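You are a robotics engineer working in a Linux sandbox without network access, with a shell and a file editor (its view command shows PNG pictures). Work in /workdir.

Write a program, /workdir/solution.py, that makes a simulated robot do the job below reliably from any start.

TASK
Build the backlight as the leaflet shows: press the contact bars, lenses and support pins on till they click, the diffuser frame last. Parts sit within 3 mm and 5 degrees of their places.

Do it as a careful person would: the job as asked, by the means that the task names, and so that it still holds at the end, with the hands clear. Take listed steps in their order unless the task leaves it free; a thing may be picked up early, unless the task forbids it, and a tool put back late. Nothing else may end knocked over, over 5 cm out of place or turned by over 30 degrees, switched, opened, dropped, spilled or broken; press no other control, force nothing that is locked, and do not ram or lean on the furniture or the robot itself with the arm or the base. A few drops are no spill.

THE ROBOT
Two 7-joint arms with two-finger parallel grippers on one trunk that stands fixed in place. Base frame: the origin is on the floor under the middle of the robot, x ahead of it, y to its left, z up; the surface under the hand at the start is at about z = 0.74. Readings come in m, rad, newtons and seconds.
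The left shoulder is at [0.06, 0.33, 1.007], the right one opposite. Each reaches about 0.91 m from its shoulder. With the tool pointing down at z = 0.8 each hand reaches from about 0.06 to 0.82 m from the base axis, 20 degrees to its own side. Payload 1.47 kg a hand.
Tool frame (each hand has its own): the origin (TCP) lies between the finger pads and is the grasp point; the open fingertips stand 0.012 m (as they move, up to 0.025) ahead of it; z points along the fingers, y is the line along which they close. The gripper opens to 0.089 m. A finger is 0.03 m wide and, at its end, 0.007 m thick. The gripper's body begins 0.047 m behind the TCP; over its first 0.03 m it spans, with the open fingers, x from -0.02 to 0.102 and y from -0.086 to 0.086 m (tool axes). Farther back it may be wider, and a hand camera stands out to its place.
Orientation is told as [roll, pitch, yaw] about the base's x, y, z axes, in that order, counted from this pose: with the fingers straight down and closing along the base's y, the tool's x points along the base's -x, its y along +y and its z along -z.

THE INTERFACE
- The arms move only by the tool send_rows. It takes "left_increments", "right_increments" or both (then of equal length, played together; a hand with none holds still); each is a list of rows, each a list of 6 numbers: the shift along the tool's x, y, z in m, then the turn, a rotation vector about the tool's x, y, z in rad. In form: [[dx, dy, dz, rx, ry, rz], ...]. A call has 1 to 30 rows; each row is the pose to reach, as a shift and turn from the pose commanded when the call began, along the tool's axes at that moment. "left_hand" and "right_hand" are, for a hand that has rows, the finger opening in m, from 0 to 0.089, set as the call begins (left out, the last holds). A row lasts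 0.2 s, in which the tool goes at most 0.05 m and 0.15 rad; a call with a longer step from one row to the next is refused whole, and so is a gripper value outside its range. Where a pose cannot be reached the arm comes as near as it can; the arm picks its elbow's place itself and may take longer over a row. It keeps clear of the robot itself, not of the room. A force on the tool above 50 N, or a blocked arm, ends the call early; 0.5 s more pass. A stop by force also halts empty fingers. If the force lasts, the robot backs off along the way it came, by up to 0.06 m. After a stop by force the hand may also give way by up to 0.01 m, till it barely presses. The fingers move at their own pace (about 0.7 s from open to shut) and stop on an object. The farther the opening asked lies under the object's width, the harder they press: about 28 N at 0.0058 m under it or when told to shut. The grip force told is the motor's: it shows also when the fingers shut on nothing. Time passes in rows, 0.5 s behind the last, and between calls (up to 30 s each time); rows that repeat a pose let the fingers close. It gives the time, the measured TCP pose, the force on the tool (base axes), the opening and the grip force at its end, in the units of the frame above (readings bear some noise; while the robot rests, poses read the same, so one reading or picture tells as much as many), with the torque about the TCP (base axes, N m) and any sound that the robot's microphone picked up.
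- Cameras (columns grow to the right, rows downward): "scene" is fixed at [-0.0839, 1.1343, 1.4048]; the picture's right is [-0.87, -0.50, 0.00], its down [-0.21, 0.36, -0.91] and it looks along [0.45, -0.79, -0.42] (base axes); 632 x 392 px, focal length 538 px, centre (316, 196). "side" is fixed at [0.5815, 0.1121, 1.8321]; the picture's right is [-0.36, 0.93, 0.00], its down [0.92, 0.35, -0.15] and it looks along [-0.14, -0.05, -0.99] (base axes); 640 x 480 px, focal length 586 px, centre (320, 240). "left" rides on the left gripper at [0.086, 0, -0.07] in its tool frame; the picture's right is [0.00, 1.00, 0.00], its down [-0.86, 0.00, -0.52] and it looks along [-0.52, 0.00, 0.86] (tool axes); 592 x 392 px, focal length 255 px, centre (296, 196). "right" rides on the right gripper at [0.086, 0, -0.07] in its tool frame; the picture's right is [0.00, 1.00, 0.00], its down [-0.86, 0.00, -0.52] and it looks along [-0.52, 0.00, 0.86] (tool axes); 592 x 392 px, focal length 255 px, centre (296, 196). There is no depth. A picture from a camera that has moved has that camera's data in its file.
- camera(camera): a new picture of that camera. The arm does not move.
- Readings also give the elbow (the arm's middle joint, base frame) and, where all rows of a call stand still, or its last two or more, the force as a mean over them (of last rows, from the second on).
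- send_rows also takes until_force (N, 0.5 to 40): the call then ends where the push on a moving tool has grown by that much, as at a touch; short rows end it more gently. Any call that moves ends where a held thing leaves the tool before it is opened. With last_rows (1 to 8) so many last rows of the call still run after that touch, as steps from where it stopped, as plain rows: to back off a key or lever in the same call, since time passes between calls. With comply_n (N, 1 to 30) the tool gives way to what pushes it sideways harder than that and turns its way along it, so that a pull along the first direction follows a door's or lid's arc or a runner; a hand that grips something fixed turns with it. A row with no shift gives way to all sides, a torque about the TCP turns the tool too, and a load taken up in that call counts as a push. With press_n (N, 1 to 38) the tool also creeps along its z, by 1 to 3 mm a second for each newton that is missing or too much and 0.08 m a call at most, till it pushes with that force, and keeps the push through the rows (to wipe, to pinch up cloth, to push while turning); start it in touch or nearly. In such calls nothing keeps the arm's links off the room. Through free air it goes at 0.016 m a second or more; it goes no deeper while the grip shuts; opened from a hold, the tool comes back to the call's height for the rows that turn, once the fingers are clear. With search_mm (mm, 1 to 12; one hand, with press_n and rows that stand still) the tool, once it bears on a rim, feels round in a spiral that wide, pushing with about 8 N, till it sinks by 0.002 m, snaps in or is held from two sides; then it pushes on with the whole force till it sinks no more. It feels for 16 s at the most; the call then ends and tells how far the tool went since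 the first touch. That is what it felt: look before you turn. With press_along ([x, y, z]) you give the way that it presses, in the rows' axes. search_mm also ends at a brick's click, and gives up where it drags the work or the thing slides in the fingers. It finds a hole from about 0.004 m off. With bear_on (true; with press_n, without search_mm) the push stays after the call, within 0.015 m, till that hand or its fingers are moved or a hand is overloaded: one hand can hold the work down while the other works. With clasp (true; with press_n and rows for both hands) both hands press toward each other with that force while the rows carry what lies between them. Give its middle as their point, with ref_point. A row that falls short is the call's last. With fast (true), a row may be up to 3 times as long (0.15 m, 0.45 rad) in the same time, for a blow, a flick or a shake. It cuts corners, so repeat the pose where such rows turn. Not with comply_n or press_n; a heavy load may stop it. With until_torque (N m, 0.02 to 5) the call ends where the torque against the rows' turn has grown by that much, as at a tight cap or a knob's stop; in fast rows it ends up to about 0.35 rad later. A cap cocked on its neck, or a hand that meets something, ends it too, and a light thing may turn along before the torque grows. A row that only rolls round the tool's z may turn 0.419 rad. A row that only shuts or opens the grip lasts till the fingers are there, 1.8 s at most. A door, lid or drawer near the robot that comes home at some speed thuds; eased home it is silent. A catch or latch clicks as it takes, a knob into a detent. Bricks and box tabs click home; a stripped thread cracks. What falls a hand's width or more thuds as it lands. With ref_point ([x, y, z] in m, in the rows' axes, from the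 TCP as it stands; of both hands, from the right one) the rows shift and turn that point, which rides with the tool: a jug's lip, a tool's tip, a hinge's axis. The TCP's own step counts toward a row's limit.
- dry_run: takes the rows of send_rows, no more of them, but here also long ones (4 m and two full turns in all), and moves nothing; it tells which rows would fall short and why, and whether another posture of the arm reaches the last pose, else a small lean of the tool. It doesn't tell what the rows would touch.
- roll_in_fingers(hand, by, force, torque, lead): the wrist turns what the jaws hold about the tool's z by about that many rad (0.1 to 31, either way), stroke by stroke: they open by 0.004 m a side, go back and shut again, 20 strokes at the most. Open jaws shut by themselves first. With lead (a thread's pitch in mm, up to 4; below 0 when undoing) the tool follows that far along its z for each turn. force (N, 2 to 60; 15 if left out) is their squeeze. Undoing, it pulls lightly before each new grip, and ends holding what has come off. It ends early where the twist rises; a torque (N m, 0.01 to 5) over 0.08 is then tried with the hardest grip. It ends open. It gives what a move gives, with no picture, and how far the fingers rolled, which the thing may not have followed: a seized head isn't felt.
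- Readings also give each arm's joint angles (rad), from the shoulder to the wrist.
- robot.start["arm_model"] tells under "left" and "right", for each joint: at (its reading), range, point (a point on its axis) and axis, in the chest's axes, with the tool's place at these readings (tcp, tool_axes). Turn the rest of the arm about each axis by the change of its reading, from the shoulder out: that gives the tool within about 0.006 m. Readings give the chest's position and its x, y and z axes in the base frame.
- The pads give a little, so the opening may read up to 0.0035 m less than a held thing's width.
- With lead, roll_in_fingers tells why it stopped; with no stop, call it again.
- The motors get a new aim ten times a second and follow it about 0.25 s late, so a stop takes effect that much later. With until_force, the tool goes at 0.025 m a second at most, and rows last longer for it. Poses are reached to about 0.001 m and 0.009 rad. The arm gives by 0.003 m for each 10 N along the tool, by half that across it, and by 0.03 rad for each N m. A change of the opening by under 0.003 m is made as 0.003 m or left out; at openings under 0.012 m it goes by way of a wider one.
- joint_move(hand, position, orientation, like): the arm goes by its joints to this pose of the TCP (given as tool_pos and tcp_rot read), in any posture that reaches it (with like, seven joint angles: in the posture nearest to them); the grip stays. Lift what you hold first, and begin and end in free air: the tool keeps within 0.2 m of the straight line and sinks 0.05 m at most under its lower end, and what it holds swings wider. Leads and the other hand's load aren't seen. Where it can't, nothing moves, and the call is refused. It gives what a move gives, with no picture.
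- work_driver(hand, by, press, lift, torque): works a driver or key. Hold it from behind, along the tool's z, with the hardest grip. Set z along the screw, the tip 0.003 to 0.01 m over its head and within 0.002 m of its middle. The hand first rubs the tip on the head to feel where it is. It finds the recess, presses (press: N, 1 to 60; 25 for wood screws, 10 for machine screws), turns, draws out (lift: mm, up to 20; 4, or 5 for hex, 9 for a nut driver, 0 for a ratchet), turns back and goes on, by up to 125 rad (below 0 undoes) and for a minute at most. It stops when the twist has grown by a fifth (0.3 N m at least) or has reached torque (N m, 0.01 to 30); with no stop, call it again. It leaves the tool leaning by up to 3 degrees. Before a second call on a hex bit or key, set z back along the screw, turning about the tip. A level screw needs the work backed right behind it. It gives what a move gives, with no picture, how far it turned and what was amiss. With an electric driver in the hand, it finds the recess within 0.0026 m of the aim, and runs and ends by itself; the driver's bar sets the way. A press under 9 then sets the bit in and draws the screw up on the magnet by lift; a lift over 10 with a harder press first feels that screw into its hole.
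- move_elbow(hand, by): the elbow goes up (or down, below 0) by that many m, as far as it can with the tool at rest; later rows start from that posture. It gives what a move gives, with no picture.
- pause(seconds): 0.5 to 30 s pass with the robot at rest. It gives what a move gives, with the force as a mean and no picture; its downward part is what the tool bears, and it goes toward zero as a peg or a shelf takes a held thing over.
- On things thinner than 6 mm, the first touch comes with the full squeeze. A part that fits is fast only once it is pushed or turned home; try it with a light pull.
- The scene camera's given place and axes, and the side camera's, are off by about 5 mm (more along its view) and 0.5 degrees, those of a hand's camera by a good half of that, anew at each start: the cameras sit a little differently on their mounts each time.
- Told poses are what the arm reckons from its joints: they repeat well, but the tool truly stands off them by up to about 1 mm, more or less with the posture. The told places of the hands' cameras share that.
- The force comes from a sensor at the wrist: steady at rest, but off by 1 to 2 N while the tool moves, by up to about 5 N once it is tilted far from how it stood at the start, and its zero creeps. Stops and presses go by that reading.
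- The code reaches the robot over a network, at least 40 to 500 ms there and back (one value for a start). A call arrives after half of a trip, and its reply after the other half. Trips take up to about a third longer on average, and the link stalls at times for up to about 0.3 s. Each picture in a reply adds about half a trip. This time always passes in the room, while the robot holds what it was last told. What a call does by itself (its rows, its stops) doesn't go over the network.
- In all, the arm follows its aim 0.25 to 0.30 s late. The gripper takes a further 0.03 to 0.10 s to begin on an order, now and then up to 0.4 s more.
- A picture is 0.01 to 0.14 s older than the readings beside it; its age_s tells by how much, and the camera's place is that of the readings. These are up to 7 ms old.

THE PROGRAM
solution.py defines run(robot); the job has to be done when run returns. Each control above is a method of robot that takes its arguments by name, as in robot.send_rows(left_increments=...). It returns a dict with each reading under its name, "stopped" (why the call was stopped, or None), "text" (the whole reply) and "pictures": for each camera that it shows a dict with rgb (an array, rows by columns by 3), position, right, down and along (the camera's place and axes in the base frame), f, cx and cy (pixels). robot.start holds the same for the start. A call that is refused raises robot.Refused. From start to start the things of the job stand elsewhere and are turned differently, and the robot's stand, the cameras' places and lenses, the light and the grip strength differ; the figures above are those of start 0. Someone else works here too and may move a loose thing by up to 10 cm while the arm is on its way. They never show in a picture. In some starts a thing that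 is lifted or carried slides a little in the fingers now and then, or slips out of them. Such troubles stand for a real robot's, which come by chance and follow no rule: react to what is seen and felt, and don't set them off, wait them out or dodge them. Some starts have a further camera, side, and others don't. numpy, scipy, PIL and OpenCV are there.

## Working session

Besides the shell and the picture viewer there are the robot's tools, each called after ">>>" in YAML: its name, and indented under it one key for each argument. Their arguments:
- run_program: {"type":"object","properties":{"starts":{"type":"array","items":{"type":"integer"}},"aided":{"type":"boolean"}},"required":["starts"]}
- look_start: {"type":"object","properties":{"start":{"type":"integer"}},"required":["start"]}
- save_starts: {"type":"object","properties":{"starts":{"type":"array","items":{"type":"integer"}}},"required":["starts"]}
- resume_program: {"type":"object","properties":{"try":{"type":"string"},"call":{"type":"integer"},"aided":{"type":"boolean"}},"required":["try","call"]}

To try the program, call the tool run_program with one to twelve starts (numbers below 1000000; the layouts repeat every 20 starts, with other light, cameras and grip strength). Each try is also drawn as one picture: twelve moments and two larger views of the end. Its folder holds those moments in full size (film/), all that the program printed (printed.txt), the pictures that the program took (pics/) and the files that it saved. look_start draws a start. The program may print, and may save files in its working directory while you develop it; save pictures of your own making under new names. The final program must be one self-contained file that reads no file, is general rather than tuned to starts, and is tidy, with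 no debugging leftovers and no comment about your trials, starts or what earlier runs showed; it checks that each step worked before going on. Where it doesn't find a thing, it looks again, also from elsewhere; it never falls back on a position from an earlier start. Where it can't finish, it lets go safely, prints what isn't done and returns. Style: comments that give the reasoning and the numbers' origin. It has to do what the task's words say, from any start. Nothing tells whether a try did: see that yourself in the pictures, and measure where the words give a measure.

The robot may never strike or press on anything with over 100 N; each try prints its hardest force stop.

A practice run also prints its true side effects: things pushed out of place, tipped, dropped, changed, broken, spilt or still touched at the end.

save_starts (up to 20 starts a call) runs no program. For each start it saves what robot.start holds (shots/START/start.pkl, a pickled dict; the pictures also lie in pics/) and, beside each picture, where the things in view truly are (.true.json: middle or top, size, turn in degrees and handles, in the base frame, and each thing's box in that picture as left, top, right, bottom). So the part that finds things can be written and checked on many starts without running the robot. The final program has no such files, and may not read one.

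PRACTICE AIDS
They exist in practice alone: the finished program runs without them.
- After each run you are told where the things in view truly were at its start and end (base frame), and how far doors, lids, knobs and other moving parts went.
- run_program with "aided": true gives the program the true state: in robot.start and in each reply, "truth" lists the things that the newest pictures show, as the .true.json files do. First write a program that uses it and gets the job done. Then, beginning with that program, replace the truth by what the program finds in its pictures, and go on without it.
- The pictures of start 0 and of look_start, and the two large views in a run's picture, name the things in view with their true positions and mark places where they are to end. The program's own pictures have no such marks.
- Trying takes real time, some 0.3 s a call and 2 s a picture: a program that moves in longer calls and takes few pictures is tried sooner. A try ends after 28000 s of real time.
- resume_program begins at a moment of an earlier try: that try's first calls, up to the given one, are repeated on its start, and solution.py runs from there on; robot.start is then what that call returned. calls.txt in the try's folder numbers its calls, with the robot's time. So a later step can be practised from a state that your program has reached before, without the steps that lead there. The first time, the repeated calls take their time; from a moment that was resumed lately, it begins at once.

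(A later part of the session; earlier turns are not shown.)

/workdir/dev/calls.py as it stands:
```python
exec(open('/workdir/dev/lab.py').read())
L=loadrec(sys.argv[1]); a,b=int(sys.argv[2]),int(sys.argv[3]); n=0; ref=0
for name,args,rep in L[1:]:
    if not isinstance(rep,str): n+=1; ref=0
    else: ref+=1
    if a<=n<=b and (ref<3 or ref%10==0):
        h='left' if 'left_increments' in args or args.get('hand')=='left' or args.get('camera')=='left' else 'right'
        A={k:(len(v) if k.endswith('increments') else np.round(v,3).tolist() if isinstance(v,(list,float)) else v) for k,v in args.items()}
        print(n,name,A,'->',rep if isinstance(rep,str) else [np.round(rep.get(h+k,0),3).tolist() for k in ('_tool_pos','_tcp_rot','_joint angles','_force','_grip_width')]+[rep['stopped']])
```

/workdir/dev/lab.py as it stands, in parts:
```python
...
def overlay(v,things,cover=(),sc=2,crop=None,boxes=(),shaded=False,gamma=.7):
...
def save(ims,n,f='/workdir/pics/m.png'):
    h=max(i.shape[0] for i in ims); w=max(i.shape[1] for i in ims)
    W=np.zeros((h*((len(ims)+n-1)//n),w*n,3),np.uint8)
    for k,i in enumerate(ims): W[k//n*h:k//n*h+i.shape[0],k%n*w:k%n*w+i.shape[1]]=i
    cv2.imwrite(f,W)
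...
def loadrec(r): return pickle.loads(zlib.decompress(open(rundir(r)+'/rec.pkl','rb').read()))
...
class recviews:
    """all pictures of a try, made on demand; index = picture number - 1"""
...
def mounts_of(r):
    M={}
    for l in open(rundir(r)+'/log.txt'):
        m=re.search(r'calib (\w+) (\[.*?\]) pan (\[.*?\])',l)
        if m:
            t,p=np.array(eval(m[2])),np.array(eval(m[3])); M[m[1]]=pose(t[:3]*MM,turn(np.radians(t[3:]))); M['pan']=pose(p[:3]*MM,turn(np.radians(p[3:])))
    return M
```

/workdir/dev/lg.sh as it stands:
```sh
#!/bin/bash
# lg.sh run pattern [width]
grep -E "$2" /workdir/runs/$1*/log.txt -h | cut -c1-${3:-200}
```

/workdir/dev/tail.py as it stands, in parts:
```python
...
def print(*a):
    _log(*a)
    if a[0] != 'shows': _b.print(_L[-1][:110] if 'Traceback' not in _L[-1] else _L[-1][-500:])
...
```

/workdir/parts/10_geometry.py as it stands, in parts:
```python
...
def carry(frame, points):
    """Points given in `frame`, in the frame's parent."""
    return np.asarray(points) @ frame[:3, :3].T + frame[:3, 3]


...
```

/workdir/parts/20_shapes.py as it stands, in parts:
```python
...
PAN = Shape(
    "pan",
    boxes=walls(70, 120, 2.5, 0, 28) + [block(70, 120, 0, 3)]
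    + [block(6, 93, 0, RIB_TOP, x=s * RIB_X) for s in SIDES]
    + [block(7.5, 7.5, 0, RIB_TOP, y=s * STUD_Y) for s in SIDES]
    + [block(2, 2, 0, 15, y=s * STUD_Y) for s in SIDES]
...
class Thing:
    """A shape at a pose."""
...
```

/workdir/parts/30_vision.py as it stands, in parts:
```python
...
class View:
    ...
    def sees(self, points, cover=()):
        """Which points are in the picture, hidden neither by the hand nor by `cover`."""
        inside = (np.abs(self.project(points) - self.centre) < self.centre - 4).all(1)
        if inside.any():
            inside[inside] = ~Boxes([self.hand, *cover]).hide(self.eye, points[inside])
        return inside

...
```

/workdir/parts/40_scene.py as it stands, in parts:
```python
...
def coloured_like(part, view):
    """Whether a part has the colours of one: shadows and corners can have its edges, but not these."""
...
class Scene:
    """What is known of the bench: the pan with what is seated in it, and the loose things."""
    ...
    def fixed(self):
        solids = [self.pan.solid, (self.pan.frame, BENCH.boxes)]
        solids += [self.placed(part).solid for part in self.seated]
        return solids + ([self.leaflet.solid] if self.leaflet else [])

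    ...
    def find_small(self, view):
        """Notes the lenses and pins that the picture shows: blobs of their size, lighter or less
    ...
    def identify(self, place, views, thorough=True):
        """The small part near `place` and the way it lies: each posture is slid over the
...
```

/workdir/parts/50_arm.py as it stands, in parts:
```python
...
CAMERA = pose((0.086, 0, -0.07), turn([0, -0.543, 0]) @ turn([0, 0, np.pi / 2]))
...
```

>>> run_program:
  starts: [60,62,64,86,69,72]
  aided: true

```text
start 60: the program ran to its end; ended at 802 s after 499 calls; force stops 0; side effects: none; picture: runs/019_start60/film.png
truly, at the start (base frame, m): led strip middle [0.406, 0.055, 0.761], turned -90.0 degrees; led strip middle [0.454, 0.055, 0.761], turned -90.0 degrees; led lens middle [0.573, -0.145, 0.754], turned -90.0 degrees; led lens middle [0.573, -0.2, 0.754], turned -90.0 degrees; led lens middle [0.702, -0.208, 0.744], turned 15.0 degrees; led lens middle [0.459, -0.13, 0.754], turned 9.0 degrees; led lens middle [0.424, -0.24, 0.754], turned 147.0 degrees; led lens middle [0.628, -0.255, 0.754], turned -90.0 degrees; support pin middle [0.503, -0.16, 0.759], turned -90.0 degrees; contact bar middle [0.43, 0.375, 0.755], turned -90.0 degrees; support pin middle [0.665, -0.278, 0.757], turned 21.0 degrees; contact bar middle [0.43, 0.305, 0.755], turned -90.0 degrees; diffuser frame middle [0.583, 0.343, 0.761], turned -90.0 degrees; backlight work board middle [0.528, 0.075, 0.766], turned -90.0 degrees; backlight pan middle [0.573, 0.055, 0.764], turned -90.0 degrees; backlight leaflet middle [0.824, 0.046, 0.873], turned -84.0 degrees
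truly, at the end (base frame, m): led strip middle [0.539, 0.054, 0.762], turned -90.0 degrees; led strip middle [0.605, 0.055, 0.762], turned -90.0 degrees; led lens middle [0.605, 0.103, 0.766], turned -60.0 degrees; led lens middle [0.605, 0.007, 0.766], turned -75.0 degrees; led lens middle [0.539, 0.006, 0.766], turned 45.0 degrees; led lens middle [0.539, 0.102, 0.766], turned 25.0 degrees; led lens middle [0.539, 0.054, 0.766], turned 177.0 degrees; led lens middle [0.605, 0.055, 0.766], turned -60.0 degrees; support pin middle [0.572, 0.079, 0.769], turned -90.0 degrees; contact bar middle [0.571, -0.027, 0.767], turned -90.0 degrees; support pin middle [0.572, 0.031, 0.769], turned -61.0 degrees; contact bar middle [0.572, 0.138, 0.767], turned -90.0 degrees; diffuser frame middle [0.572, 0.055, 0.781], turned -90.0 degrees
[496 p88 794s] The backlight is built.

start 62: the program ran to its end; ended at 752 s after 467 calls; force stops 0; side effects: none; picture: runs/019_start62/film.png
truly, at the start (base frame, m): led strip middle [0.356, -0.045, 0.761], turned -90.0 degrees; led strip middle [0.404, -0.045, 0.761], turned -90.0 degrees; led lens middle [0.523, -0.245, 0.754], turned -90.0 degrees; led lens middle [0.523, -0.3, 0.754], turned -90.0 degrees; led lens middle [0.724, -0.373, 0.744], turned 62.0 degrees; led lens middle [0.377, -0.177, 0.754], turned 36.0 degrees; led lens middle [0.337, -0.286, 0.754], turned -161.0 degrees; led lens middle [0.578, -0.355, 0.754], turned -90.0 degrees; support pin middle [0.453, -0.26, 0.759], turned -90.0 degrees; contact bar middle [0.38, 0.275, 0.755], turned -90.0 degrees; support pin middle [0.605, -0.457, 0.747], turned 60.0 degrees; contact bar middle [0.35, 0.163, 0.755], turned -90.0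 degrees; diffuser frame middle [0.533, 0.243, 0.761], turned -90.0 degrees; backlight pan middle [0.523, -0.045, 0.764], turned -90.0 degrees; backlight work board middle [0.478, -0.025, 0.766], turned -90.0 degrees; backlight leaflet middle [0.778, -0.017, 0.873], turned -88.0 degrees
truly, at the end (base frame, m): led strip middle [0.489, -0.044, 0.762], turned -90.0 degrees; led strip middle [0.555, -0.044, 0.762], turned -90.0 degrees; led lens middle [0.555, -0.044, 0.766], turned -75.0 degrees; led lens middle [0.555, 0.004, 0.766], turned -60.0 degrees; led lens middle [0.489, -0.044, 0.766], turned 92.0 degrees; led lens middle [0.555, -0.092, 0.766], turned 36.0 degrees; led lens middle [0.489, -0.092, 0.766], turned -117.0 degrees; led lens middle [0.489, 0.004, 0.766], turned -60.0 degrees; support pin middle [0.522, -0.02, 0.769], turned -90.0 degrees; contact bar middle [0.522, -0.127, 0.767], turned -90.0 degrees; support pin middle [0.522, -0.068, 0.769], turned 124.0 degrees; contact bar middle [0.522, 0.039, 0.767], turned -90.0 degrees; diffuser frame middle [0.522, -0.044, 0.781], turned -90.0 degrees
[464 p82 746s] The backlight is built.

start 64: the program ran to its end; ended at 796 s after 461 calls; force stops 0; side effects: none; picture: runs/019_start64/film.png
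truly, at the start (base frame, m): led strip middle [0.306, -0.045, 0.761], turned -90.0 degrees; led strip middle [0.354, -0.045, 0.761], turned -90.0 degrees; led lens middle [0.473, -0.245, 0.754], turned -90.0 degrees; led lens middle [0.473, -0.3, 0.754], turned -90.0 degrees; led lens middle [0.569, -0.413, 0.754], turned -175.0 degrees; led lens middle [0.479, -0.193, 0.754], turned -107.0 degrees; led lens middle [0.561, -0.304, 0.754], turned -84.0 degrees; led lens middle [0.528, -0.355, 0.754], turned -90.0 degrees; support pin middle [0.403, -0.26, 0.759], turned -90.0 degrees; contact bar middle [0.33, 0.275, 0.755], turned -90.0 degrees; support pin middle [0.28, -0.282, 0.757], turned -176.0 degrees; contact bar middle [0.33, 0.205, 0.755], turned -90.0 degrees; diffuser frame middle [0.483, 0.243, 0.761], turned -90.0 degrees; backlight work board middle [0.428, -0.025, 0.766], turned -90.0 degrees; backlight pan middle [0.473, -0.045, 0.764], turned -90.0 degrees; backlight leaflet middle [0.741, 0.048, 0.873], turned -81.0 degrees
truly, at the end (base frame, m): led strip middle [0.439, -0.044, 0.762], turned -90.0 degrees; led strip middle [0.505, -0.044, 0.762], turned -90.0 degrees; led lens middle [0.505, 0.004, 0.766], turned -60.0 degrees; led lens middle [0.505, -0.092, 0.766], turned -60.0 degrees; led lens middle [0.439, -0.092, 0.766], turned -174.0 degrees; led lens middle [0.439, 0.004, 0.766], turned -76.0 degrees; led lens middle [0.505, -0.044, 0.766], turned -53.0 degrees; led lens middle [0.439, -0.044, 0.766], turned -44.0 degrees; support pin middle [0.472, -0.02, 0.769], turned -90.0 degrees; contact bar middle [0.472, -0.127, 0.767], turned -90.0 degrees; contact bar middle [0.472, 0.039, 0.767], turned -90.0 degrees; diffuser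 frame middle [0.472, -0.044, 0.781], turned -90.0 degrees
[458 p76 790s] The backlight is built.

start 86: the program ran to its end; ended at 679 s after 436 calls; force stops 0; side effects: none; picture: runs/019_start86/film.png
truly, at the start (base frame, m): led strip middle [0.456, -0.145, 0.761], turned -90.0 degrees; led strip middle [0.504, -0.145, 0.761], turned -90.0 degrees; led lens middle [0.623, -0.345, 0.754], turned -90.0 degrees; led lens middle [0.623, -0.4, 0.754], turned -90.0 degrees; led lens middle [0.751, -0.525, 0.744], turned -76.0 degrees; led lens middle [0.65, -0.308, 0.754], turned 144.0 degrees; led lens middle [0.752, -0.461, 0.744], turned -32.0 degrees; led lens middle [0.678, -0.455, 0.754], turned -90.0 degrees; support pin middle [0.553, -0.36, 0.759], turned -90.0 degrees; contact bar middle [0.48, 0.175, 0.755], turned -90.0 degrees; support pin middle [0.709, -0.44, 0.757], turned -161.0 degrees; contact bar middle [0.48, 0.105, 0.755], turned -90.0 degrees; diffuser frame middle [0.633, 0.143, 0.761], turned -90.0 degrees; backlight work board middle [0.578, -0.125, 0.766], turned -90.0 degrees; backlight pan middle [0.623, -0.145, 0.764], turned -90.0 degrees; backlight leaflet middle [0.869, -0.109, 0.873], turned -94.0 degrees
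truly, at the end (base frame, m): led strip middle [0.589, -0.146, 0.762], turned -90.0 degrees; led strip middle [0.655, -0.146, 0.762], turned -90.0 degrees; led lens middle [0.655, -0.098, 0.766], turned -60.0 degrees; led lens middle [0.589, -0.098, 0.766], turned -60.0 degrees; led lens middle [0.655, -0.146, 0.766], turned 159.0 degrees; led lens middle [0.655, -0.194, 0.766], turned -60.0 degrees; support pin middle [0.622, -0.122, 0.769], turned -90.0 degrees; contact bar middle [0.622, -0.229, 0.767], turned -90.0 degrees; support pin middle [0.622, -0.17, 0.769], turned 111.0 degrees; contact bar middle [0.622, -0.063, 0.767], turned -90.0 degrees; diffuser frame middle [0.622, -0.146, 0.781], turned -90.0 degrees
[433 p76 674s] The backlight is built.

start 69: the program ran to its end; ended at 1564 s after 946 calls; force stops 1, the hardest at 50 N; side effects: none; picture: runs/019_start69/film.png
truly, at the start (base frame, m): led strip middle [0.406, 0.005, 0.761], turned -90.0 degrees; led strip middle [0.454, 0.005, 0.761], turned -90.0 degrees; led lens middle [0.573, -0.195, 0.754], turned -90.0 degrees; led lens middle [0.573, -0.25, 0.754], turned -90.0 degrees; led lens middle [0.573, -0.305, 0.754], turned -90.0 degrees; led lens middle [0.715, -0.103, 0.744], turned 176.0 degrees; led lens middle [0.66, -0.253, 0.754], turned -11.0 degrees; led lens middle [0.628, -0.305, 0.754], turned -90.0 degrees; support pin middle [0.503, -0.21, 0.759], turned -90.0 degrees; contact bar middle [0.424, 0.399, 0.755], turned -100.0 degrees; support pin middle [0.399, -0.283, 0.757], turned -152.0 degrees; contact bar middle [0.43, 0.255, 0.755], turned -90.0 degrees; diffuser frame middle [0.583, 0.293, 0.761], turned -90.0 degrees; backlight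 pan middle [0.573, 0.005, 0.764], turned -90.0 degrees; backlight work board middle [0.528, 0.025, 0.766], turned -90.0 degrees
truly, at the end (base frame, m): led strip middle [0.54, 0.005, 0.762], turned -90.0 degrees; led strip middle [0.605, 0.005, 0.762], turned -90.0 degrees; led lens middle [0.605, 0.005, 0.766], turned -75.0 degrees; led lens middle [0.566, -0.173, 0.754], turned -86.0 degrees; led lens middle [0.605, -0.043, 0.766], turned -6.0 degrees; led lens middle [0.414, 0.041, 0.754], turned -58.0 degrees; led lens middle [0.605, 0.053, 0.766], turned 19.0 degrees; led lens middle [0.628, -0.304, 0.754], turned -91.0 degrees; support pin middle [0.504, -0.209, 0.759], turned -90.0 degrees; contact bar middle [0.573, -0.078, 0.767], turned -90.0 degrees; support pin middle [0.4, -0.283, 0.757], turned -63.0 degrees; contact bar middle [0.573, 0.088, 0.767], turned -90.0 degrees; diffuser frame middle [0.583, 0.294, 0.761], turned -90.0 degrees
[282 p47 422s] Setback: the right arm fell short: out of reach.
[367 p56 564s] Setback: the lens doesn't go home.
[446 p65 708s] Setback: the lens doesn't go home.
[470 p68 747s] Setback: the fingers closed to 0.0 mm on the lens.
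[555 p77 891s] Setback: the lens doesn't go home.
[642 p86 1044s] Setback: the right arm fell short: out of reach.
[728 p95 1193s] Setback: the lens doesn't go home.
[765 p100 1246s] Setback: the right arm fell short: stopped in row 2 (right hand): the force on the tool passe
[848 p109 1394s] Setback: the lens doesn't go home.
[938 p118 1548s] Setback: the lens doesn't go home.
[943 p118 1559s] Not done: the lens can't be fitted.

start 72: the program ran to its end; ended at 1249 s after 675 calls; force stops 0; side effects: none; picture: runs/019_start72/film.png
truly, at the start (base frame, m): led strip middle [0.356, -0.045, 0.761], turned -90.0 degrees; led strip middle [0.404, -0.045, 0.761], turned -90.0 degrees; led lens middle [0.523, -0.245, 0.754], turned -90.0 degrees; led lens middle [0.523, -0.3, 0.754], turned -90.0 degrees; led lens middle [0.615, -0.35, 0.754], turned -28.0 degrees; led lens middle [0.451, -0.205, 0.754], turned -86.0 degrees; led lens middle [0.607, -0.451, 0.744], turned -29.0 degrees; led lens middle [0.578, -0.355, 0.754], turned -90.0 degrees; support pin middle [0.453, -0.26, 0.759], turned -90.0 degrees; contact bar middle [0.38, 0.275, 0.755], turned -90.0 degrees; contact bar middle [0.38, 0.205, 0.755], turned -90.0 degrees; diffuser frame middle [0.533, 0.243, 0.761], turned -90.0 degrees; backlight pan middle [0.523, -0.045, 0.764], turned -90.0 degrees; backlight work board middle [0.478, -0.025, 0.766], turned -90.0 degrees; backlight leaflet middle [0.789, 0.043, 0.873], turned -93.0 degrees
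truly, at the end (base frame, m): led strip middle [0.489, -0.046, 0.762], turned -90.0 degrees; led strip middle [0.555, -0.045, 0.762], turned -90.0 degrees; led lens middle [0.555, 0.003, 0.766], turned -60.0 degrees; led lens middle [0.555, -0.093, 0.766], turned -75.0 degrees; led lens middle [0.489, -0.046, 0.766], turned -13.0 degrees; led lens middle [0.555, -0.045, 0.766], turned -71.0 degrees; led lens middle [0.489, -0.094, 0.766], turned -144.0 degrees; led lens middle [0.489, 0.002, 0.766], turned -60.0 degrees; support pin middle [0.522, -0.021, 0.769], turned -91.0 degrees; contact bar middle [0.522, 0.038, 0.767], turned -90.0 degrees; contact bar middle [0.522, -0.128, 0.767], turned -90.0 degrees; diffuser frame middle [0.533, 0.243, 0.761], turned -90.0 degrees
[321 p54 570s] Setback: the right arm fell short: stopped in row 5 (right hand): the held thing left the tool;
[395 p69 704s] Setback: the fingers met something 20 mm over the floor.
[673 p136 1243s] Not done: no support pin is to be found.
```

```bash
cd /workdir; dev/lg.sh 019_start69 '.' 215 | awk -F'[][ ]' '$2>=255 && $2<=370' | grep -v 'lower from' | cut -c1-215 | head -42
```

```text
[260 p45 387s]     send_rows  touch [605.7, -40.9, 789.9] [0.1, -0.4, 0.5]
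[265 p46 394s]   held s0.68 [-0.3, -0.2, 25.8, 126.0, 126.3, 2.4]  TRUE lens err[0.5, -1.1, 0.8] t1 y-60.0 pan [572.0, 6.2, 750.2, 0.0, 0.0, 0.1]
[271 p46 400s]     send_rows  touch [606.2, -42.0, 789.0] [0.0, -0.6, 0.1]
[272 p46 408s]     send_rows {'press_n': 20, 'search_mm': 4} the right tool went since the first touch: [-0.0023, 0.0004, 0.0002] | stopped in row 10 (right hand): it sank and bears again, or is held from two sides;
[275 p47 410s]   held s0.67 [-0.2, -0.3, 25.8, 125.7, 126.0, 3.1]  TRUE lens err[-0.2, -0.5, 0.6] t2 y-60.0 pan [572.1, 6.3, 750.0, 0.0, 0.0, 0.1]
[277 p47 413s]     send_rows  touch [606.4, -42.4, 789.0] [-0.1, -0.3, 0.3]
[278 p47 416s]     send_rows {'press_n': 28} heard: snap [606.2, -42.8, 787.7] [-0.9, -0.5, 26.7]
[282 p47 422s] Setback: the right arm fell short: out of reach.
[290 p49 431s] confirm lens [421.1, 45.4, 754.7] t0 h0.0 -> lens [421.5, 46.3, 755.1] t0 h0.0 s0.67  TRUE lens err[0.5, 0.3, 1.1] t0 y-59.0
[294 p49 439s]   plan right seat (0, 0, 0) open27 grip [421.0, 46.0, 777.0] yaw-90 lean0 release [605.0, -42.0, 788.0] yaw-105 lean0
[295 p50 439s]   refit True lens [421.3, 46.2, 755.0] t0 h0.0  TRUE lens err[0.3, 0.2, 1.0] t0 y-59.0
[297 p50 443s]     send_rows  touch [421.6, 46.6, 775.2] [-0.5, -0.2, -0.1]
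[300 p50 447s]   picked [-0.4, 0.0, 26.5, 127.1, 127.4, 0.0] w 0.0176
[302 p51 450s]   held s0.65 [-0.3, -0.0, 26.3, 126.3, 126.6, 1.8]  TRUE lens err[-0.5, -0.8, 0.7] t0 y-74.0 pan [572.1, 6.5, 750.2, 0.0, 0.0, -0.0]
[308 p51 456s]     send_rows  touch [605.7, -41.8, 797.6] [-0.8, -0.6, 0.5]
[313 p52 462s]   held s0.65 [-0.2, -0.1, 26.0, 125.6, 125.9, 3.2]  TRUE lens err[-0.2, -0.2, 0.6] t1 y-74.0 pan [572.1, 6.6, 750.4, 0.0, 0.0, 0.1]
[319 p52 467s]     send_rows  touch [604.4, -42.7, 797.2] [-0.1, -0.4, 0.4]
[320 p52 484s]     send_rows {'press_n': 20, 'search_mm': 4} the right tool went since the first touch: [0.0004, 0.0002, -0.0001] [604.6, -42.7, 797.1] [-0.4, -2.3, 7.7]
[324 p53 488s]   held s0.65 [-0.2, -0.1, 25.8, 125.0, 125.3, 4.4]  TRUE lens err[0.4, -0.7, 0.8] t0 y-74.0 pan [572.0, 6.4, 750.2, 0.0, 0.0, 0.0]
[330 p53 494s]     send_rows  touch [605.8, -43.0, 797.3] [-0.6, -0.3, 0.5]
[335 p54 500s]   held s0.63 [-0.2, -0.1, 25.6, 124.4, 124.7, 5.6]  TRUE lens err[-0.1, 0.3, 0.6] t2 y-74.0 pan [572.0, 6.5, 750.3, 0.0, 0.0, 0.1]
[341 p54 505s]     send_rows  touch [605.6, -43.7, 797.0] [-0.8, -0.1, 0.3]
[342 p54 522s]     send_rows {'press_n': 28, 'search_mm': 4} the right tool went since the first touch: [0.0003, 0.0004, -0.0001] [606.5, -43.0, 796.8] [0.4, -2.3, 7.8]
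[346 p55 526s]   held s0.64 [-0.2, -0.1, 25.4, 123.9, 124.2, 6.6]  TRUE lens err[0.3, -0.4, 1.4] t1 y-73.0 pan [572.1, 6.5, 750.1, 0.0, 0.0, 0.1]
[352 p55 532s]     send_rows  touch [606.1, -43.9, 796.8] [-0.4, -0.3, -0.1]
[357 p56 538s]   held s0.58 [-0.6, -0.1, 25.2, 123.4, 123.7, 7.4]  TRUE lens err[0.2, -0.5, 1.1] t3 y-73.0 pan [572.2, 6.6, 750.2, 0.0, 0.0, 0.0]
[363 p56 543s]     send_rows  touch [604.8, -43.5, 796.6] [-0.7, -0.7, 0.1]
[364 p56 561s]     send_rows {'press_n': 28, 'search_mm': 4} the right tool went since the first touch: [0.0007, -0.0001, -0.0001] [605.9, -43.5, 796.6] [-0.4, -1.9, 7.3]
[367 p56 564s] Setback: the lens doesn't go home.
[370 p56 572s]     send_rows  touch [420.3, 46.0, 777.2] [-0.7, -0.3, -0.5]
```

```bash
cd /workdir; dev/lg.sh 019_start72 '.' 260 | awk -F'[][ ]' '$2>=300 && $2<=440' | grep -v 'lower from' | cut -c1-260 | head -40; grep -c 'shows True' runs/019*/log.txt;  grep -A1 'shows False' runs/019*/log.txt | grep SEATED | cut -c1-130
```

```text
[302 p51 537s] confirm lens [366.4, 12.1, 755.6] t0 h0.0 -> None  TRUE lens err[-0.6, 16.1, 1.6] t0 y-147.0
[310 p53 551s] confirm lens [367.2, -4.6, 754.1] t0 h0.0 -> lens [367.3, -4.2, 754.9] t0 h0.0 s0.78  TRUE lens err[0.3, -0.2, 0.9] t0 y-147.0
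[314 p53 558s]   plan right seat (0, 0, 0) open27 grip [367.0, -4.0, 777.0] yaw-90 lean0 release [489.0, -45.0, 788.0] yaw-105 lean0
[315 p54 558s]   refit True lens [367.5, -4.3, 754.8] t0 h0.0  TRUE lens err[0.5, -0.3, 0.8] t0 y-147.0
[317 p54 564s]     send_rows  touch [367.8, -4.3, 775.1] [1.1, 0.2, 0.4]
[320 p54 569s]   picked [-0.1, 0.0, 26.5, 127.1, 127.4, 0.0] w 0.0177
[321 p54 570s]     send_rows  stopped in row 5 (right hand): the held thing left the tool; the commanded pose is now the measured one [444.8, -29.3, 831.5] [0.7, 0.1, 0.7]
[321 p54 570s] Setback: the right arm fell short: stopped in row 5 (right hand): the held thing left the tool; the commanded pose is now the measured one.
[325 p55 576s] look_over True pin[453,-261] frame[532,245] lens[616,-350] pin[383,-6] lens[489,-105] lens[554,-107]
[332 p57 587s] confirm lens [489.3, -104.9, 766.2] t180 h180.0 -> None  TRUE lens err[-65.7, -11.9, 0.2] t0 y-75.0
[340 p59 604s] confirm lens [615.6, -349.7, 754.3] t0 h0.0 -> lens [614.9, -349.6, 754.6] t0 h0.0 s0.61  TRUE lens err[-0.1, 0.4, 0.6] t0 y-28.0
[344 p59 612s]   plan right seat (0, 11, 0) open27 grip [604.0, -350.0, 776.0] yaw-180 lean0 release [478.0, -48.0, 788.0] yaw-165 lean0
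[345 p60 612s]   refit True lens [614.9, -349.6, 754.6] t0 h0.0  TRUE lens err[-0.1, 0.4, 0.6] t0 y-28.0
[347 p60 618s]     send_rows  touch [604.3, -349.3, 775.2] [0.6, -0.1, 0.7]
[350 p60 623s]   picked [10.7, -0.0, 25.3, 180.0, 0.2, 0.0] w 0.018
[352 p61 627s]   held s0.51 [11.1, -0.0, 25.3, 180.0, 0.2, 1.2]  TRUE lens err[-0.1, 0.2, 0.4] t0 y-13.0 pan [521.7, -44.6, 749.6, 0.0, 0.0, 0.1]
[357 p61 634s]     send_rows  touch [477.5, -47.1, 788.7] [0.7, -0.3, 1.0]
[358 p61 637s]     send_rows {'press_n': 20} heard: snap [477.8, -47.3, 787.1] [-1.8, -2.7, 21.4]
[363 p62 644s] shows True
[363 p62 644s] SEATED lens [488.7, -44.8, 766.2] t0 h0.1  TRUE lens err[-0.3, 0.2, 0.2] t0 y-13.0
[371 p64 656s] confirm pin [453.4, -261.1, 754.0] t0 h0.0 -> pin [453.0, -259.6, 754.5] t0 h0.0 s0.80  TRUE pin err[0.0, 0.4, -0.2] t0 y-90.0
[379 p66 673s] confirm pin [382.8, -6.2, 754.2] t0 h0.0 -> None  TRUE lens err[-41.2, 78.8, 4.4] t0 y-144.0
[387 p68 689s] confirm lens [423.9, -85.8, 754.0] t0 h0.0 -> lens [423.8, -85.2, 754.4] t0 h0.0 s0.75  TRUE lens err[-0.2, -0.2, 0.4] t0 y-144.0
[391 p68 699s]   plan right seat (0, 0, 0) open27 grip [424.0, -85.0, 776.0] yaw-270 lean0 release [489.0, -93.0, 788.0] yaw-270 lean0
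[392 p69 699s]   refit True lens [424.1, -85.1, 754.4] t0 h0.0  TRUE lens err[0.1, -0.1, 0.4] t0 y-144.0
[394 p69 702s]     send_rows  touch [424.7, -84.9, 795.1] [1.3, -0.3, 0.6]
[395 p69 704s] Setback: the fingers met something 20 mm over the floor.
[403 p71 714s] confirm lens [424.1, -85.1, 754.4] t0 h0.0 -> lens [424.2, -85.2, 754.8] t0 h0.0 s0.73  TRUE lens err[0.2, -0.2, 0.8] t0 y-144.0
[407 p71 726s]   plan right seat (0, -11, 0) open27 grip [419.0, -76.0, 777.0] yaw-60 lean0 release [483.0, -83.0, 788.0] yaw-60 lean0
[408 p72 726s]   refit True lens [423.9, -85.1, 754.8] t0 h0.0  TRUE lens err[-0.1, -0.1, 0.8] t0 y-144.0
[410 p72 731s]     send_rows  touch [418.9, -75.4, 774.9] [1.0, -0.2, 0.9]
[413 p72 736s]   picked [-11.1, 0.0, 26.9, 89.9, 156.0, 0.0] w 0.018
[415 p73 738s]   held s0.60 [-11.8, -0.1, 26.7, 89.3, 155.0, 1.0]  TRUE lens err[0.1, -0.3, 0.6] t0 y-144.0 pan [521.7, -45.3, 749.3, 0.0, 0.0, 0.2]
[417 p73 742s]     send_rows  touch [483.7, -83.7, 789.9] [1.2, -0.1, 1.3]
[418 p73 745s]     send_rows {'press_n': 20} heard: snap [484.1, -82.9, 788.5] [-0.3, -0.9, 19.6]
[423 p74 752s] shows True
[423 p74 752s] SEATED lens [488.9, -93.7, 765.7] t0 h0.1  TRUE lens err[-0.1, -0.7, -0.3] t0 y-144.0
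[431 p76 766s] confirm pin [453.0, -259.6, 754.5] t0 h0.0 -> pin [453.1, -259.7, 754.6] t0 h0.0 s0.80  TRUE pin err[0.1, 0.3, -0.2] t0 y-90.0
[435 p76 776s]   plan right seat (0, 0, 0) open23 grip [453.0, -260.0, 777.0] yaw-90 lean0 release [522.0, -22.0, 786.0] yaw-90 lean0
[436 p77 776s]   refit True pin [452.9, -259.7, 754.6] t0 h0.0  TRUE pin err[-0.1, 0.3, -0.1] t0 y-90.0
runs/019_start60/log.txt:13
runs/019_start62/log.txt:13
runs/019_start64/log.txt:13
runs/019_start69/log.txt:6
runs/019_start72/log.txt:11
runs/019_start86/log.txt:13
```

```bash
cd /workdir; python dev/calls.py 019_start69 278 282 | cut -c1-300; cat > dev/t25.py <<'EOF'
exec(open('/workdir/dev/lab.py').read())
r=sys.argv[1]; M=mounts_of(r); V=recviews(r,M); p=np.array(eval(sys.argv[2])); ims=[]
S=Scene(); S.pan=Thing(PAN,M['pan'])
for k in range(len(V)):
    eye=carry(V.items[k][1],CAMERA[:3,3])
    if np.linalg.norm(eye-p)>.36: continue
    v=V[k]
    if not v.sees(p[None],S.fixed())[0]: continue
    S.loose=[]; S.find_small(v)
    got=[t for t in S.loose if np.linalg.norm(t.middle-p)<.015]
    part,s=S.identify(p,[v],thorough=False)
    print(v.name,np.round(eye*1000),len(got),'%.2f'%s,part.shape.name,round(np.degrees(part.tilt)),coloured_like(part,v))
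    ims.append(overlay(v,[part],S.fixed(),sc=4,crop=(p,28)))
save(ims[:15],5)
EOF
python dev/t25.py 019_start72 "[.648,-.276,.747]"; dev/lg.sh 019_start72 'look_over|confirm' 120 | tail -50 | awk 'NR%4==0'
```

```text
278 send_rows {'press_n': 28, 'press_along': [-0.049, -0.0, 0.999], 'comply_n': 2, 'right_increments': 10} -> [[0.606, -0.043, 0.788], [0.016, 0.052, -1.04], [0.278, 0.712, 0.236, 1.585, -0.134, 0.852, -1.555], [-0.9, -0.5, 26.7], 0.018, None]
279 send_rows {'press_n': 1, 'press_along': [-0.049, -0.0, 0.999], 'comply_n': 2, 'right_increments': 6} -> [[0.605, -0.044, 0.788], [0.004, 0.049, -1.044], [0.281, 0.714, 0.236, 1.576, -0.136, 0.869, -1.55], [1.0, -0.4, 4.0], 0.018, None]
280 send_rows {'right_increments': 4, 'right_hand': 0.025} -> [[0.605, -0.044, 0.788], [0.004, 0.049, -1.044], [0.281, 0.714, 0.234, 1.576, -0.136, 0.869, -1.55], [0.0, -0.1, -0.8], 0.025, None]
281 send_rows {'right_increments': 4} -> [[0.604, -0.045, 0.818], [0.004, 0.049, -1.044], [0.271, 0.658, 0.246, 1.576, -0.127, 0.927, -1.555], [0.0, 0.1, -0.4], 0.025, None]
282 send_rows {'right_increments': 3} -> [[0.604, -0.045, 0.848], [0.004, 0.049, -1.044], [0.265, 0.618, 0.257, 1.55, -0.119, 0.991, -1.557], [-0.3, -0.2, -0.6], 0.025, None]
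p42 [ 650. -384.  883.] 0 0.41 support pin 90 False
p60 [ 690. -349.  886.] 0 0.47 support pin 0 False
p94 [607. -60. 895.] 0 0.62 support pin 90 False
p119 [681. -75. 985.] 0 0.58 support pin 0 False
p120 [ 622. -495.  985.] 0 0.48 lens 0 False
p134 [ 622. -284.  984.] 0 0.70 support pin 90 False
[387 p68 689s] confirm lens [423.9, -85.8, 754.0] t0 h0.0 -> lens [423.8, -85.2, 754.4] t0 h0.0 s0.75  TRUE lens err[-0.
[471 p83 837s] confirm pin [493.7, 13.5, 768.7] t90 h89.1 -> None  TRUE lens err[4.7, 15.8, 2.7] t0 y-60.0
[498 p90 891s] confirm lens [554.5, -68.4, 766.0] t180 h180.0 -> None  TRUE lens err[-0.5, -23.4, 0.0] t0 y-71.0
[521 p96 938s] look_over True frame[533,244]
[538 p101 971s] look_over True frame[533,243]
[552 p105 1002s] look_over True frame[534,243] pin[483,26]
[566 p109 1027s] look_over False frame[534,243]
[592 p116 1076s] confirm pin [559.2, 12.7, 768.5] t90 h177.0 -> None  TRUE lens err[0.0, 9.9, 2.5] t0 y-60.0
[614 p121 1124s] look_over True frame[534,243]
[632 p126 1158s] confirm lens [480.4, -109.3, 765.9] t180 h180.0 -> None  TRUE lens err[-8.6, -15.3, -0.1] t0 y-144.0
[655 p132 1207s] look_over True frame[534,243]
[673 p136 1243s] look_over True frame[534,243]
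```

View /workdir/pics/m.png

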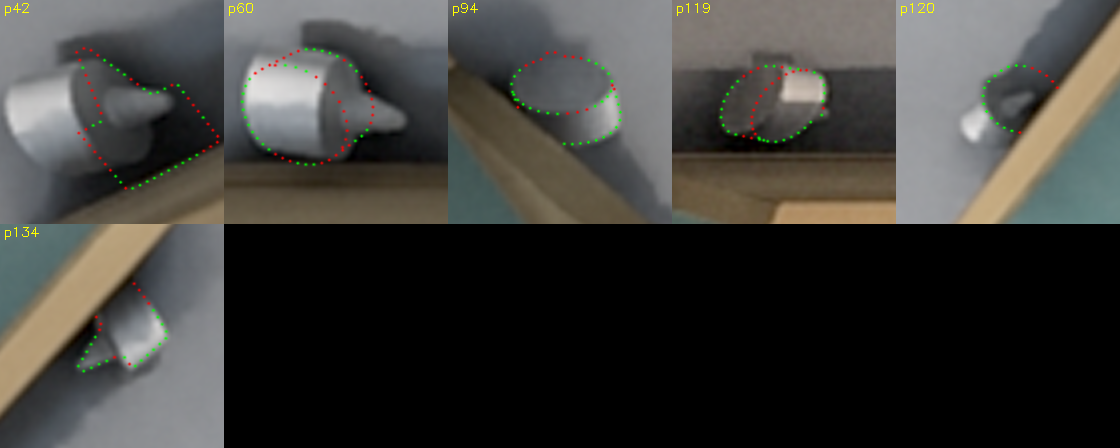

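```bash
cd /workdir; cat > dev/stats.py <<'EOF'
import sys,re,glob,collections
# per seat: presses until the snap
C=collections.Counter()
for f in sorted(sum((glob.glob(f'/workdir/runs/{a}*/log.txt') for a in sys.argv[1:]),[])):
    seq=[]; out=[]
    for l in open(f):
        if ' picked ' in l: seq=[]
        if ' held s' in l: seq.append('|')
        m=re.search(r"'press_n': (\d+)(, 'search_mm')?.*heard: (\w+)",l)
        if m: seq.append(m[1]+('s' if m[2] else '')+'!')
        m=re.search(r'SEATED (\w+)',l)
        if m: C[m[1],''.join(seq)]+=1
print(sorted(C.items()))
EOF
python dev/stats.py 019 016; python - <<'EOF'
exec(open('/workdir/dev/lab.py').read())
for r in ('019_start69','019_start60'):
  L=[x for x in loadrec(r)[1:] if not isinstance(x[2],str)]; k=0
  for n,(name,args,rep) in enumerate(L):
    if args.get('press_n',0)>10 and k<9:
        h='left' if 'left_increments' in args else 'right'; k+=1
        print(r[-2:],n+1,args['press_n'],'snap' in rep['text'],[(round(L[n+d][2][h+'_tool_pos'][2]*1000,1),L[n+d][2][h+'_force'][2]) for d in range(-1,4) if h+'_tool_pos' in L[n+d][2]], rep[h+'_grip_force'])
EOF
```

```text
[(('bar', '|20!'), 14), (('bar', '|20!1!'), 1), (('bar', '||20!'), 1), (('bar', '||||28!'), 1), (('frame', '|25!'), 3), (('frame', '||||25!'), 1), (('lens', '|20!'), 42), (('pin', '|20!'), 11), (('strip', '|'), 17), (('strip', '||'), 1)]
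69 101 20 True [(793.4, -0.6), (787.7, 17.8), (787.6, 3.0), (785.2, -0.2), (819.1, 0.1)] 28.1
69 132 20 True [(788.9, 0.3), (788.0, 18.8), (788.0, 0.8), (785.4, 0.1), (820.0, -0.1)] 27.2
69 201 20 True [(789.4, -0.4), (787.9, 20.2), (787.9, 2.4), (786.6, 2.1), (819.0, -0.3)] 28.1
69 229 20 True [(789.0, -0.1), (787.5, 20.2), (787.8, 3.1), (786.2, 2.2), (818.5, -0.5)] 27.3
69 261 20 False [(789.9, 0.5), (789.8, 19.7), (788.9, 1.4), (789.4, -0.6), (807.1, -0.3)] 27.5
69 272 20 False [(789.0, 0.1), (789.0, 0.4), (789.8, -0.6), (807.8, -0.4)] 27.7
69 278 28 True [(789.0, 0.3), (787.7, 26.7), (787.7, 4.0), (787.7, -0.8), (818.5, -0.4)] 28.1
69 309 20 False [(797.6, 0.5), (797.2, 21.1), (797.3, 2.3), (797.5, -0.1), (807.1, -0.2)] 27.5
69 320 20 False [(797.2, 0.4), (797.1, 7.7), (797.4, -0.2), (799.3, -0.8), (808.0, -0.8)] 27.9
60 97 20 True [(789.1, 0.2), (787.9, 18.4), (787.6, 3.1), (785.8, -0.2), (820.9, -0.3)] 28.2
60 121 20 True [(793.6, -0.3), (787.8, 20.3), (787.6, 1.1), (785.6, -0.1), (820.3, -0.4)] 27.4
60 149 20 True [(789.8, 0.2), (788.1, 19.4), (788.7, 2.8), (786.7, 2.0), (820.0, -0.5)] 27.8
60 182 20 True [(790.1, 1.2), (788.5, 18.7), (788.8, 2.1), (786.7, 1.1), (821.3, 0.4)] 27.8
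60 210 20 True [(788.8, 1.1), (787.5, 19.7), (787.7, 2.2), (786.3, 3.2), (818.7, 0.5)] 27.8
60 238 20 True [(789.1, 1.6), (787.5, 19.7), (787.5, 2.2), (786.6, 1.2), (820.5, 0.9)] 27.9
60 266 20 True [(788.8, 0.9), (787.5, 18.9), (787.7, 3.1), (786.5, 2.6), (819.6, 0.4)] 27.7
60 333 20 True [(789.2, 1.4), (787.6, 20.8), (787.8, 2.0), (786.8, 0.3), (820.2, 0.3)] 27.8
60 365 20 True [(788.3, 1.0), (786.6, 19.6), (786.6, 3.4), (784.4, 0.7), (818.2, 0.5)] 27.4
```

```bash
cd /workdir; python - <<'EOF'
import glob,re
for f in sorted(glob.glob('/workdir/runs/019*/log.txt')+glob.glob('/workdir/runs/016*/log.txt')):
    seq=[]
    for l in open(f):
        if ' picked ' in l: seq=[]
        seq.append(l)
        m=re.search(r'SEATED (\w+)',l)
        if m and sum(' held s' in x for x in seq)>1:
            print(f[14:26]); print(''.join(re.sub(r'\s+',' ',re.sub(r' p\d+ \d+s','',x))[:175]+'\n' for x in seq if 'shows' not in x and 'picked' not in x))
EOF
```

```text
016_start41/
[46] held s0.77 [0.6, -0.0, 22.4, -127.2, 127.3, -0.2] TRUE strip err[-0.3, 0.5, 0.7] t0 y-90.0 pan [472.7, 6.4, 749.7, 0.0, 0.0, 0.2] 
[47] lower from [505.3, 6.5, 776.5] 
[48] send_rows touch [505.5, 6.5, 787.0] [0.6, -0.7, -0.8] 
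[50] held s0.78 [0.4, -0.0, 22.7, -127.1, 127.2, -0.3] TRUE strip err[0.5, 0.6, 0.3] t0 y-90.0 pan [472.6, 7.0, 749.8, 0.0, 0.0, 0.2] 
[52] lower from [505.3, 7.3, 776.7] 
[53] send_rows touch [505.0, 7.4, 785.4] [1.3, -1.2, -1.4] 
[57] SEATED strip [505.3, 7.1, 759.9] t0 h0.2 TRUE strip err[0.3, 1.1, -1.1] t0 y-90.0 

019_start62/
[435] held s0.99 [0.2, -70.2, 36.7, 127.1, -127.3, 0.4] TRUE frame err[-0.8, -0.3, -0.8] t0 y-90.0 pan [521.4, -43.0, 748.9, 0.0, 0.0, 0.0] 
[436] lower from [521.5, -42.8, 780.7] 
[437] send_rows touch [450.9, -42.5, 813.0] [0.3, -0.7, -0.7] 
[439] held s0.99 [0.3, -70.1, 36.9, 127.0, -127.1, 0.6] TRUE frame err[-1.3, -0.8, -0.0] t0 y-90.0 pan [521.4, -43.0, 748.9, 0.0, 0.0, 0.0] 
[441] lower from [521.3, -43.2, 780.8] 
[442] send_rows touch [451.1, -43.8, 812.4] [0.4, -1.8, -2.6] 
[444] held s0.99 [0.4, -70.1, 37.1, 126.9, -127.0, 0.8] TRUE frame err[-0.5, -1.0, 0.0] t0 y-90.0 pan [521.4, -43.0, 748.9, 0.0, 0.0, 0.0] 
[449] lower from [520.3, -40.7, 781.2] 
[450] send_rows touch [450.4, -40.8, 812.9] [0.2, 0.3, -0.3] 
[452] held s0.99 [0.4, -70.0, 37.3, 126.8, -126.9, 0.9] TRUE frame err[-0.1, -0.6, 0.3] t0 y-90.0 pan [521.4, -43.0, 748.9, 0.0, 0.0, 0.0] 
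[453] lower from [521.1, -44.8, 780.0] 
[454] send_rows touch [450.7, -44.5, 807.5] [0.3, -0.6, 0.0] 
[461] send_rows touch [521.6, -43.0, 805.0] [0.6, -0.7, 0.2] 
[462] send_rows {'press_n': 25} heard: snap [521.7, -42.9, 803.7] [-1.2, 1.5, 24.7] 
[464] SEATED frame [521.4, -43.0, 779.9] t0 h0.0 TRUE frame err[-0.6, 1.0, -2.1] t0 y-90.0 

019_start69/
[94] held s0.79 [-1.2, 0.1, 26.7, 127.0, 127.0, 0.5] TRUE bar err[-1.1, -0.2, -1.0] t0 y-90.0 pan [573.7, 5.5, 750.6, 0.0, 0.0, -0.2] 
[95] lower from [573.8, 88.3, 777.4] 
[96] send_rows touch [574.9, 88.4, 795.4] [0.4, 0.1, 0.3] 
[98] held s0.75 [-1.1, 0.1, 26.6, 127.1, 127.1, 0.2] TRUE bar err[-0.5, 0.7, -0.8] t1 y-90.0 pan [573.7, 5.6, 750.8, 0.0, 0.0, -0.2] 
[99] lower from [573.6, 88.5, 777.7] 
[100] send_rows touch [573.8, 88.5, 793.4] [0.3, 0.0, -0.6] 
[101] send_rows {'press_n': 20} heard: snap [574.4, 88.1, 787.7] [-0.8, 0.1, 17.8] 
[106] SEATED bar [572.6, 89.2, 767.8] t0 h89.9 TRUE bar err[0.6, 0.2, 0.8] t0 y-90.0 

019_start86/
[117] held s0.76 [-1.2, -0.1, 26.5, 126.9, 126.9, 0.9] TRUE bar err[-0.5, 0.9, -0.5] t0 y-90.0 pan [623.1, -144.9, 751.0, 0.0, 0.0, 0.2] 
[118] lower from [623.4, -227.9, 777.8] 
[119] send_rows touch [624.5, -227.9, 795.1] [0.3, 0.4, 0.0] 
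[121] held s0.76 [-1.2, -0.1, 26.6, 127.0, 126.9, 1.0] TRUE bar err[-0.1, -0.0, -0.2] t0 y-90.0 pan [622.8, -145.1, 751.1, 0.0, 0.0, 0.1] 
[122] lower from [622.7, -228.0, 778.3] 
[123] send_rows touch [624.3, -228.0, 795.3] [0.1, 0.5, 0.4] 
[125] held s0.75 [-1.1, -0.1, 26.7, 127.1, 127.0, 0.8] TRUE bar err[-1.0, -0.0, -0.3] t0 y-90.0 pan [622.7, -145.1, 751.0, 0.0, 0.0, 0.1] 
[126] lower from [623.1, -225.9, 778.0] 
[127] send_rows touch [623.8, -225.9, 795.1] [-0.2, 0.3, 0.7] 
[129] held s0.74 [-1.1, -0.1, 26.7, 127.1, 127.1, 0.9] TRUE bar err[-1.1, 0.2, -0.4] t0 y-90.0 pan [622.9, -145.0, 750.8, 0.0, 0.0, 0.2] 
[130] lower from [623.2, -229.9, 777.8] 
[131] send_rows touch [623.4, -229.3, 793.8] [-0.1, 0.6, 0.0] 
[132] send_rows {'press_n': 28} heard: snap [624.4, -228.4, 787.7] [-3.0, 0.0, 27.8] 
[137] SEATED bar [622.3, -228.3, 768.0] t0 h90.1 TRUE bar err[0.3, 0.7, 1.0] t0 y-90.0 
```

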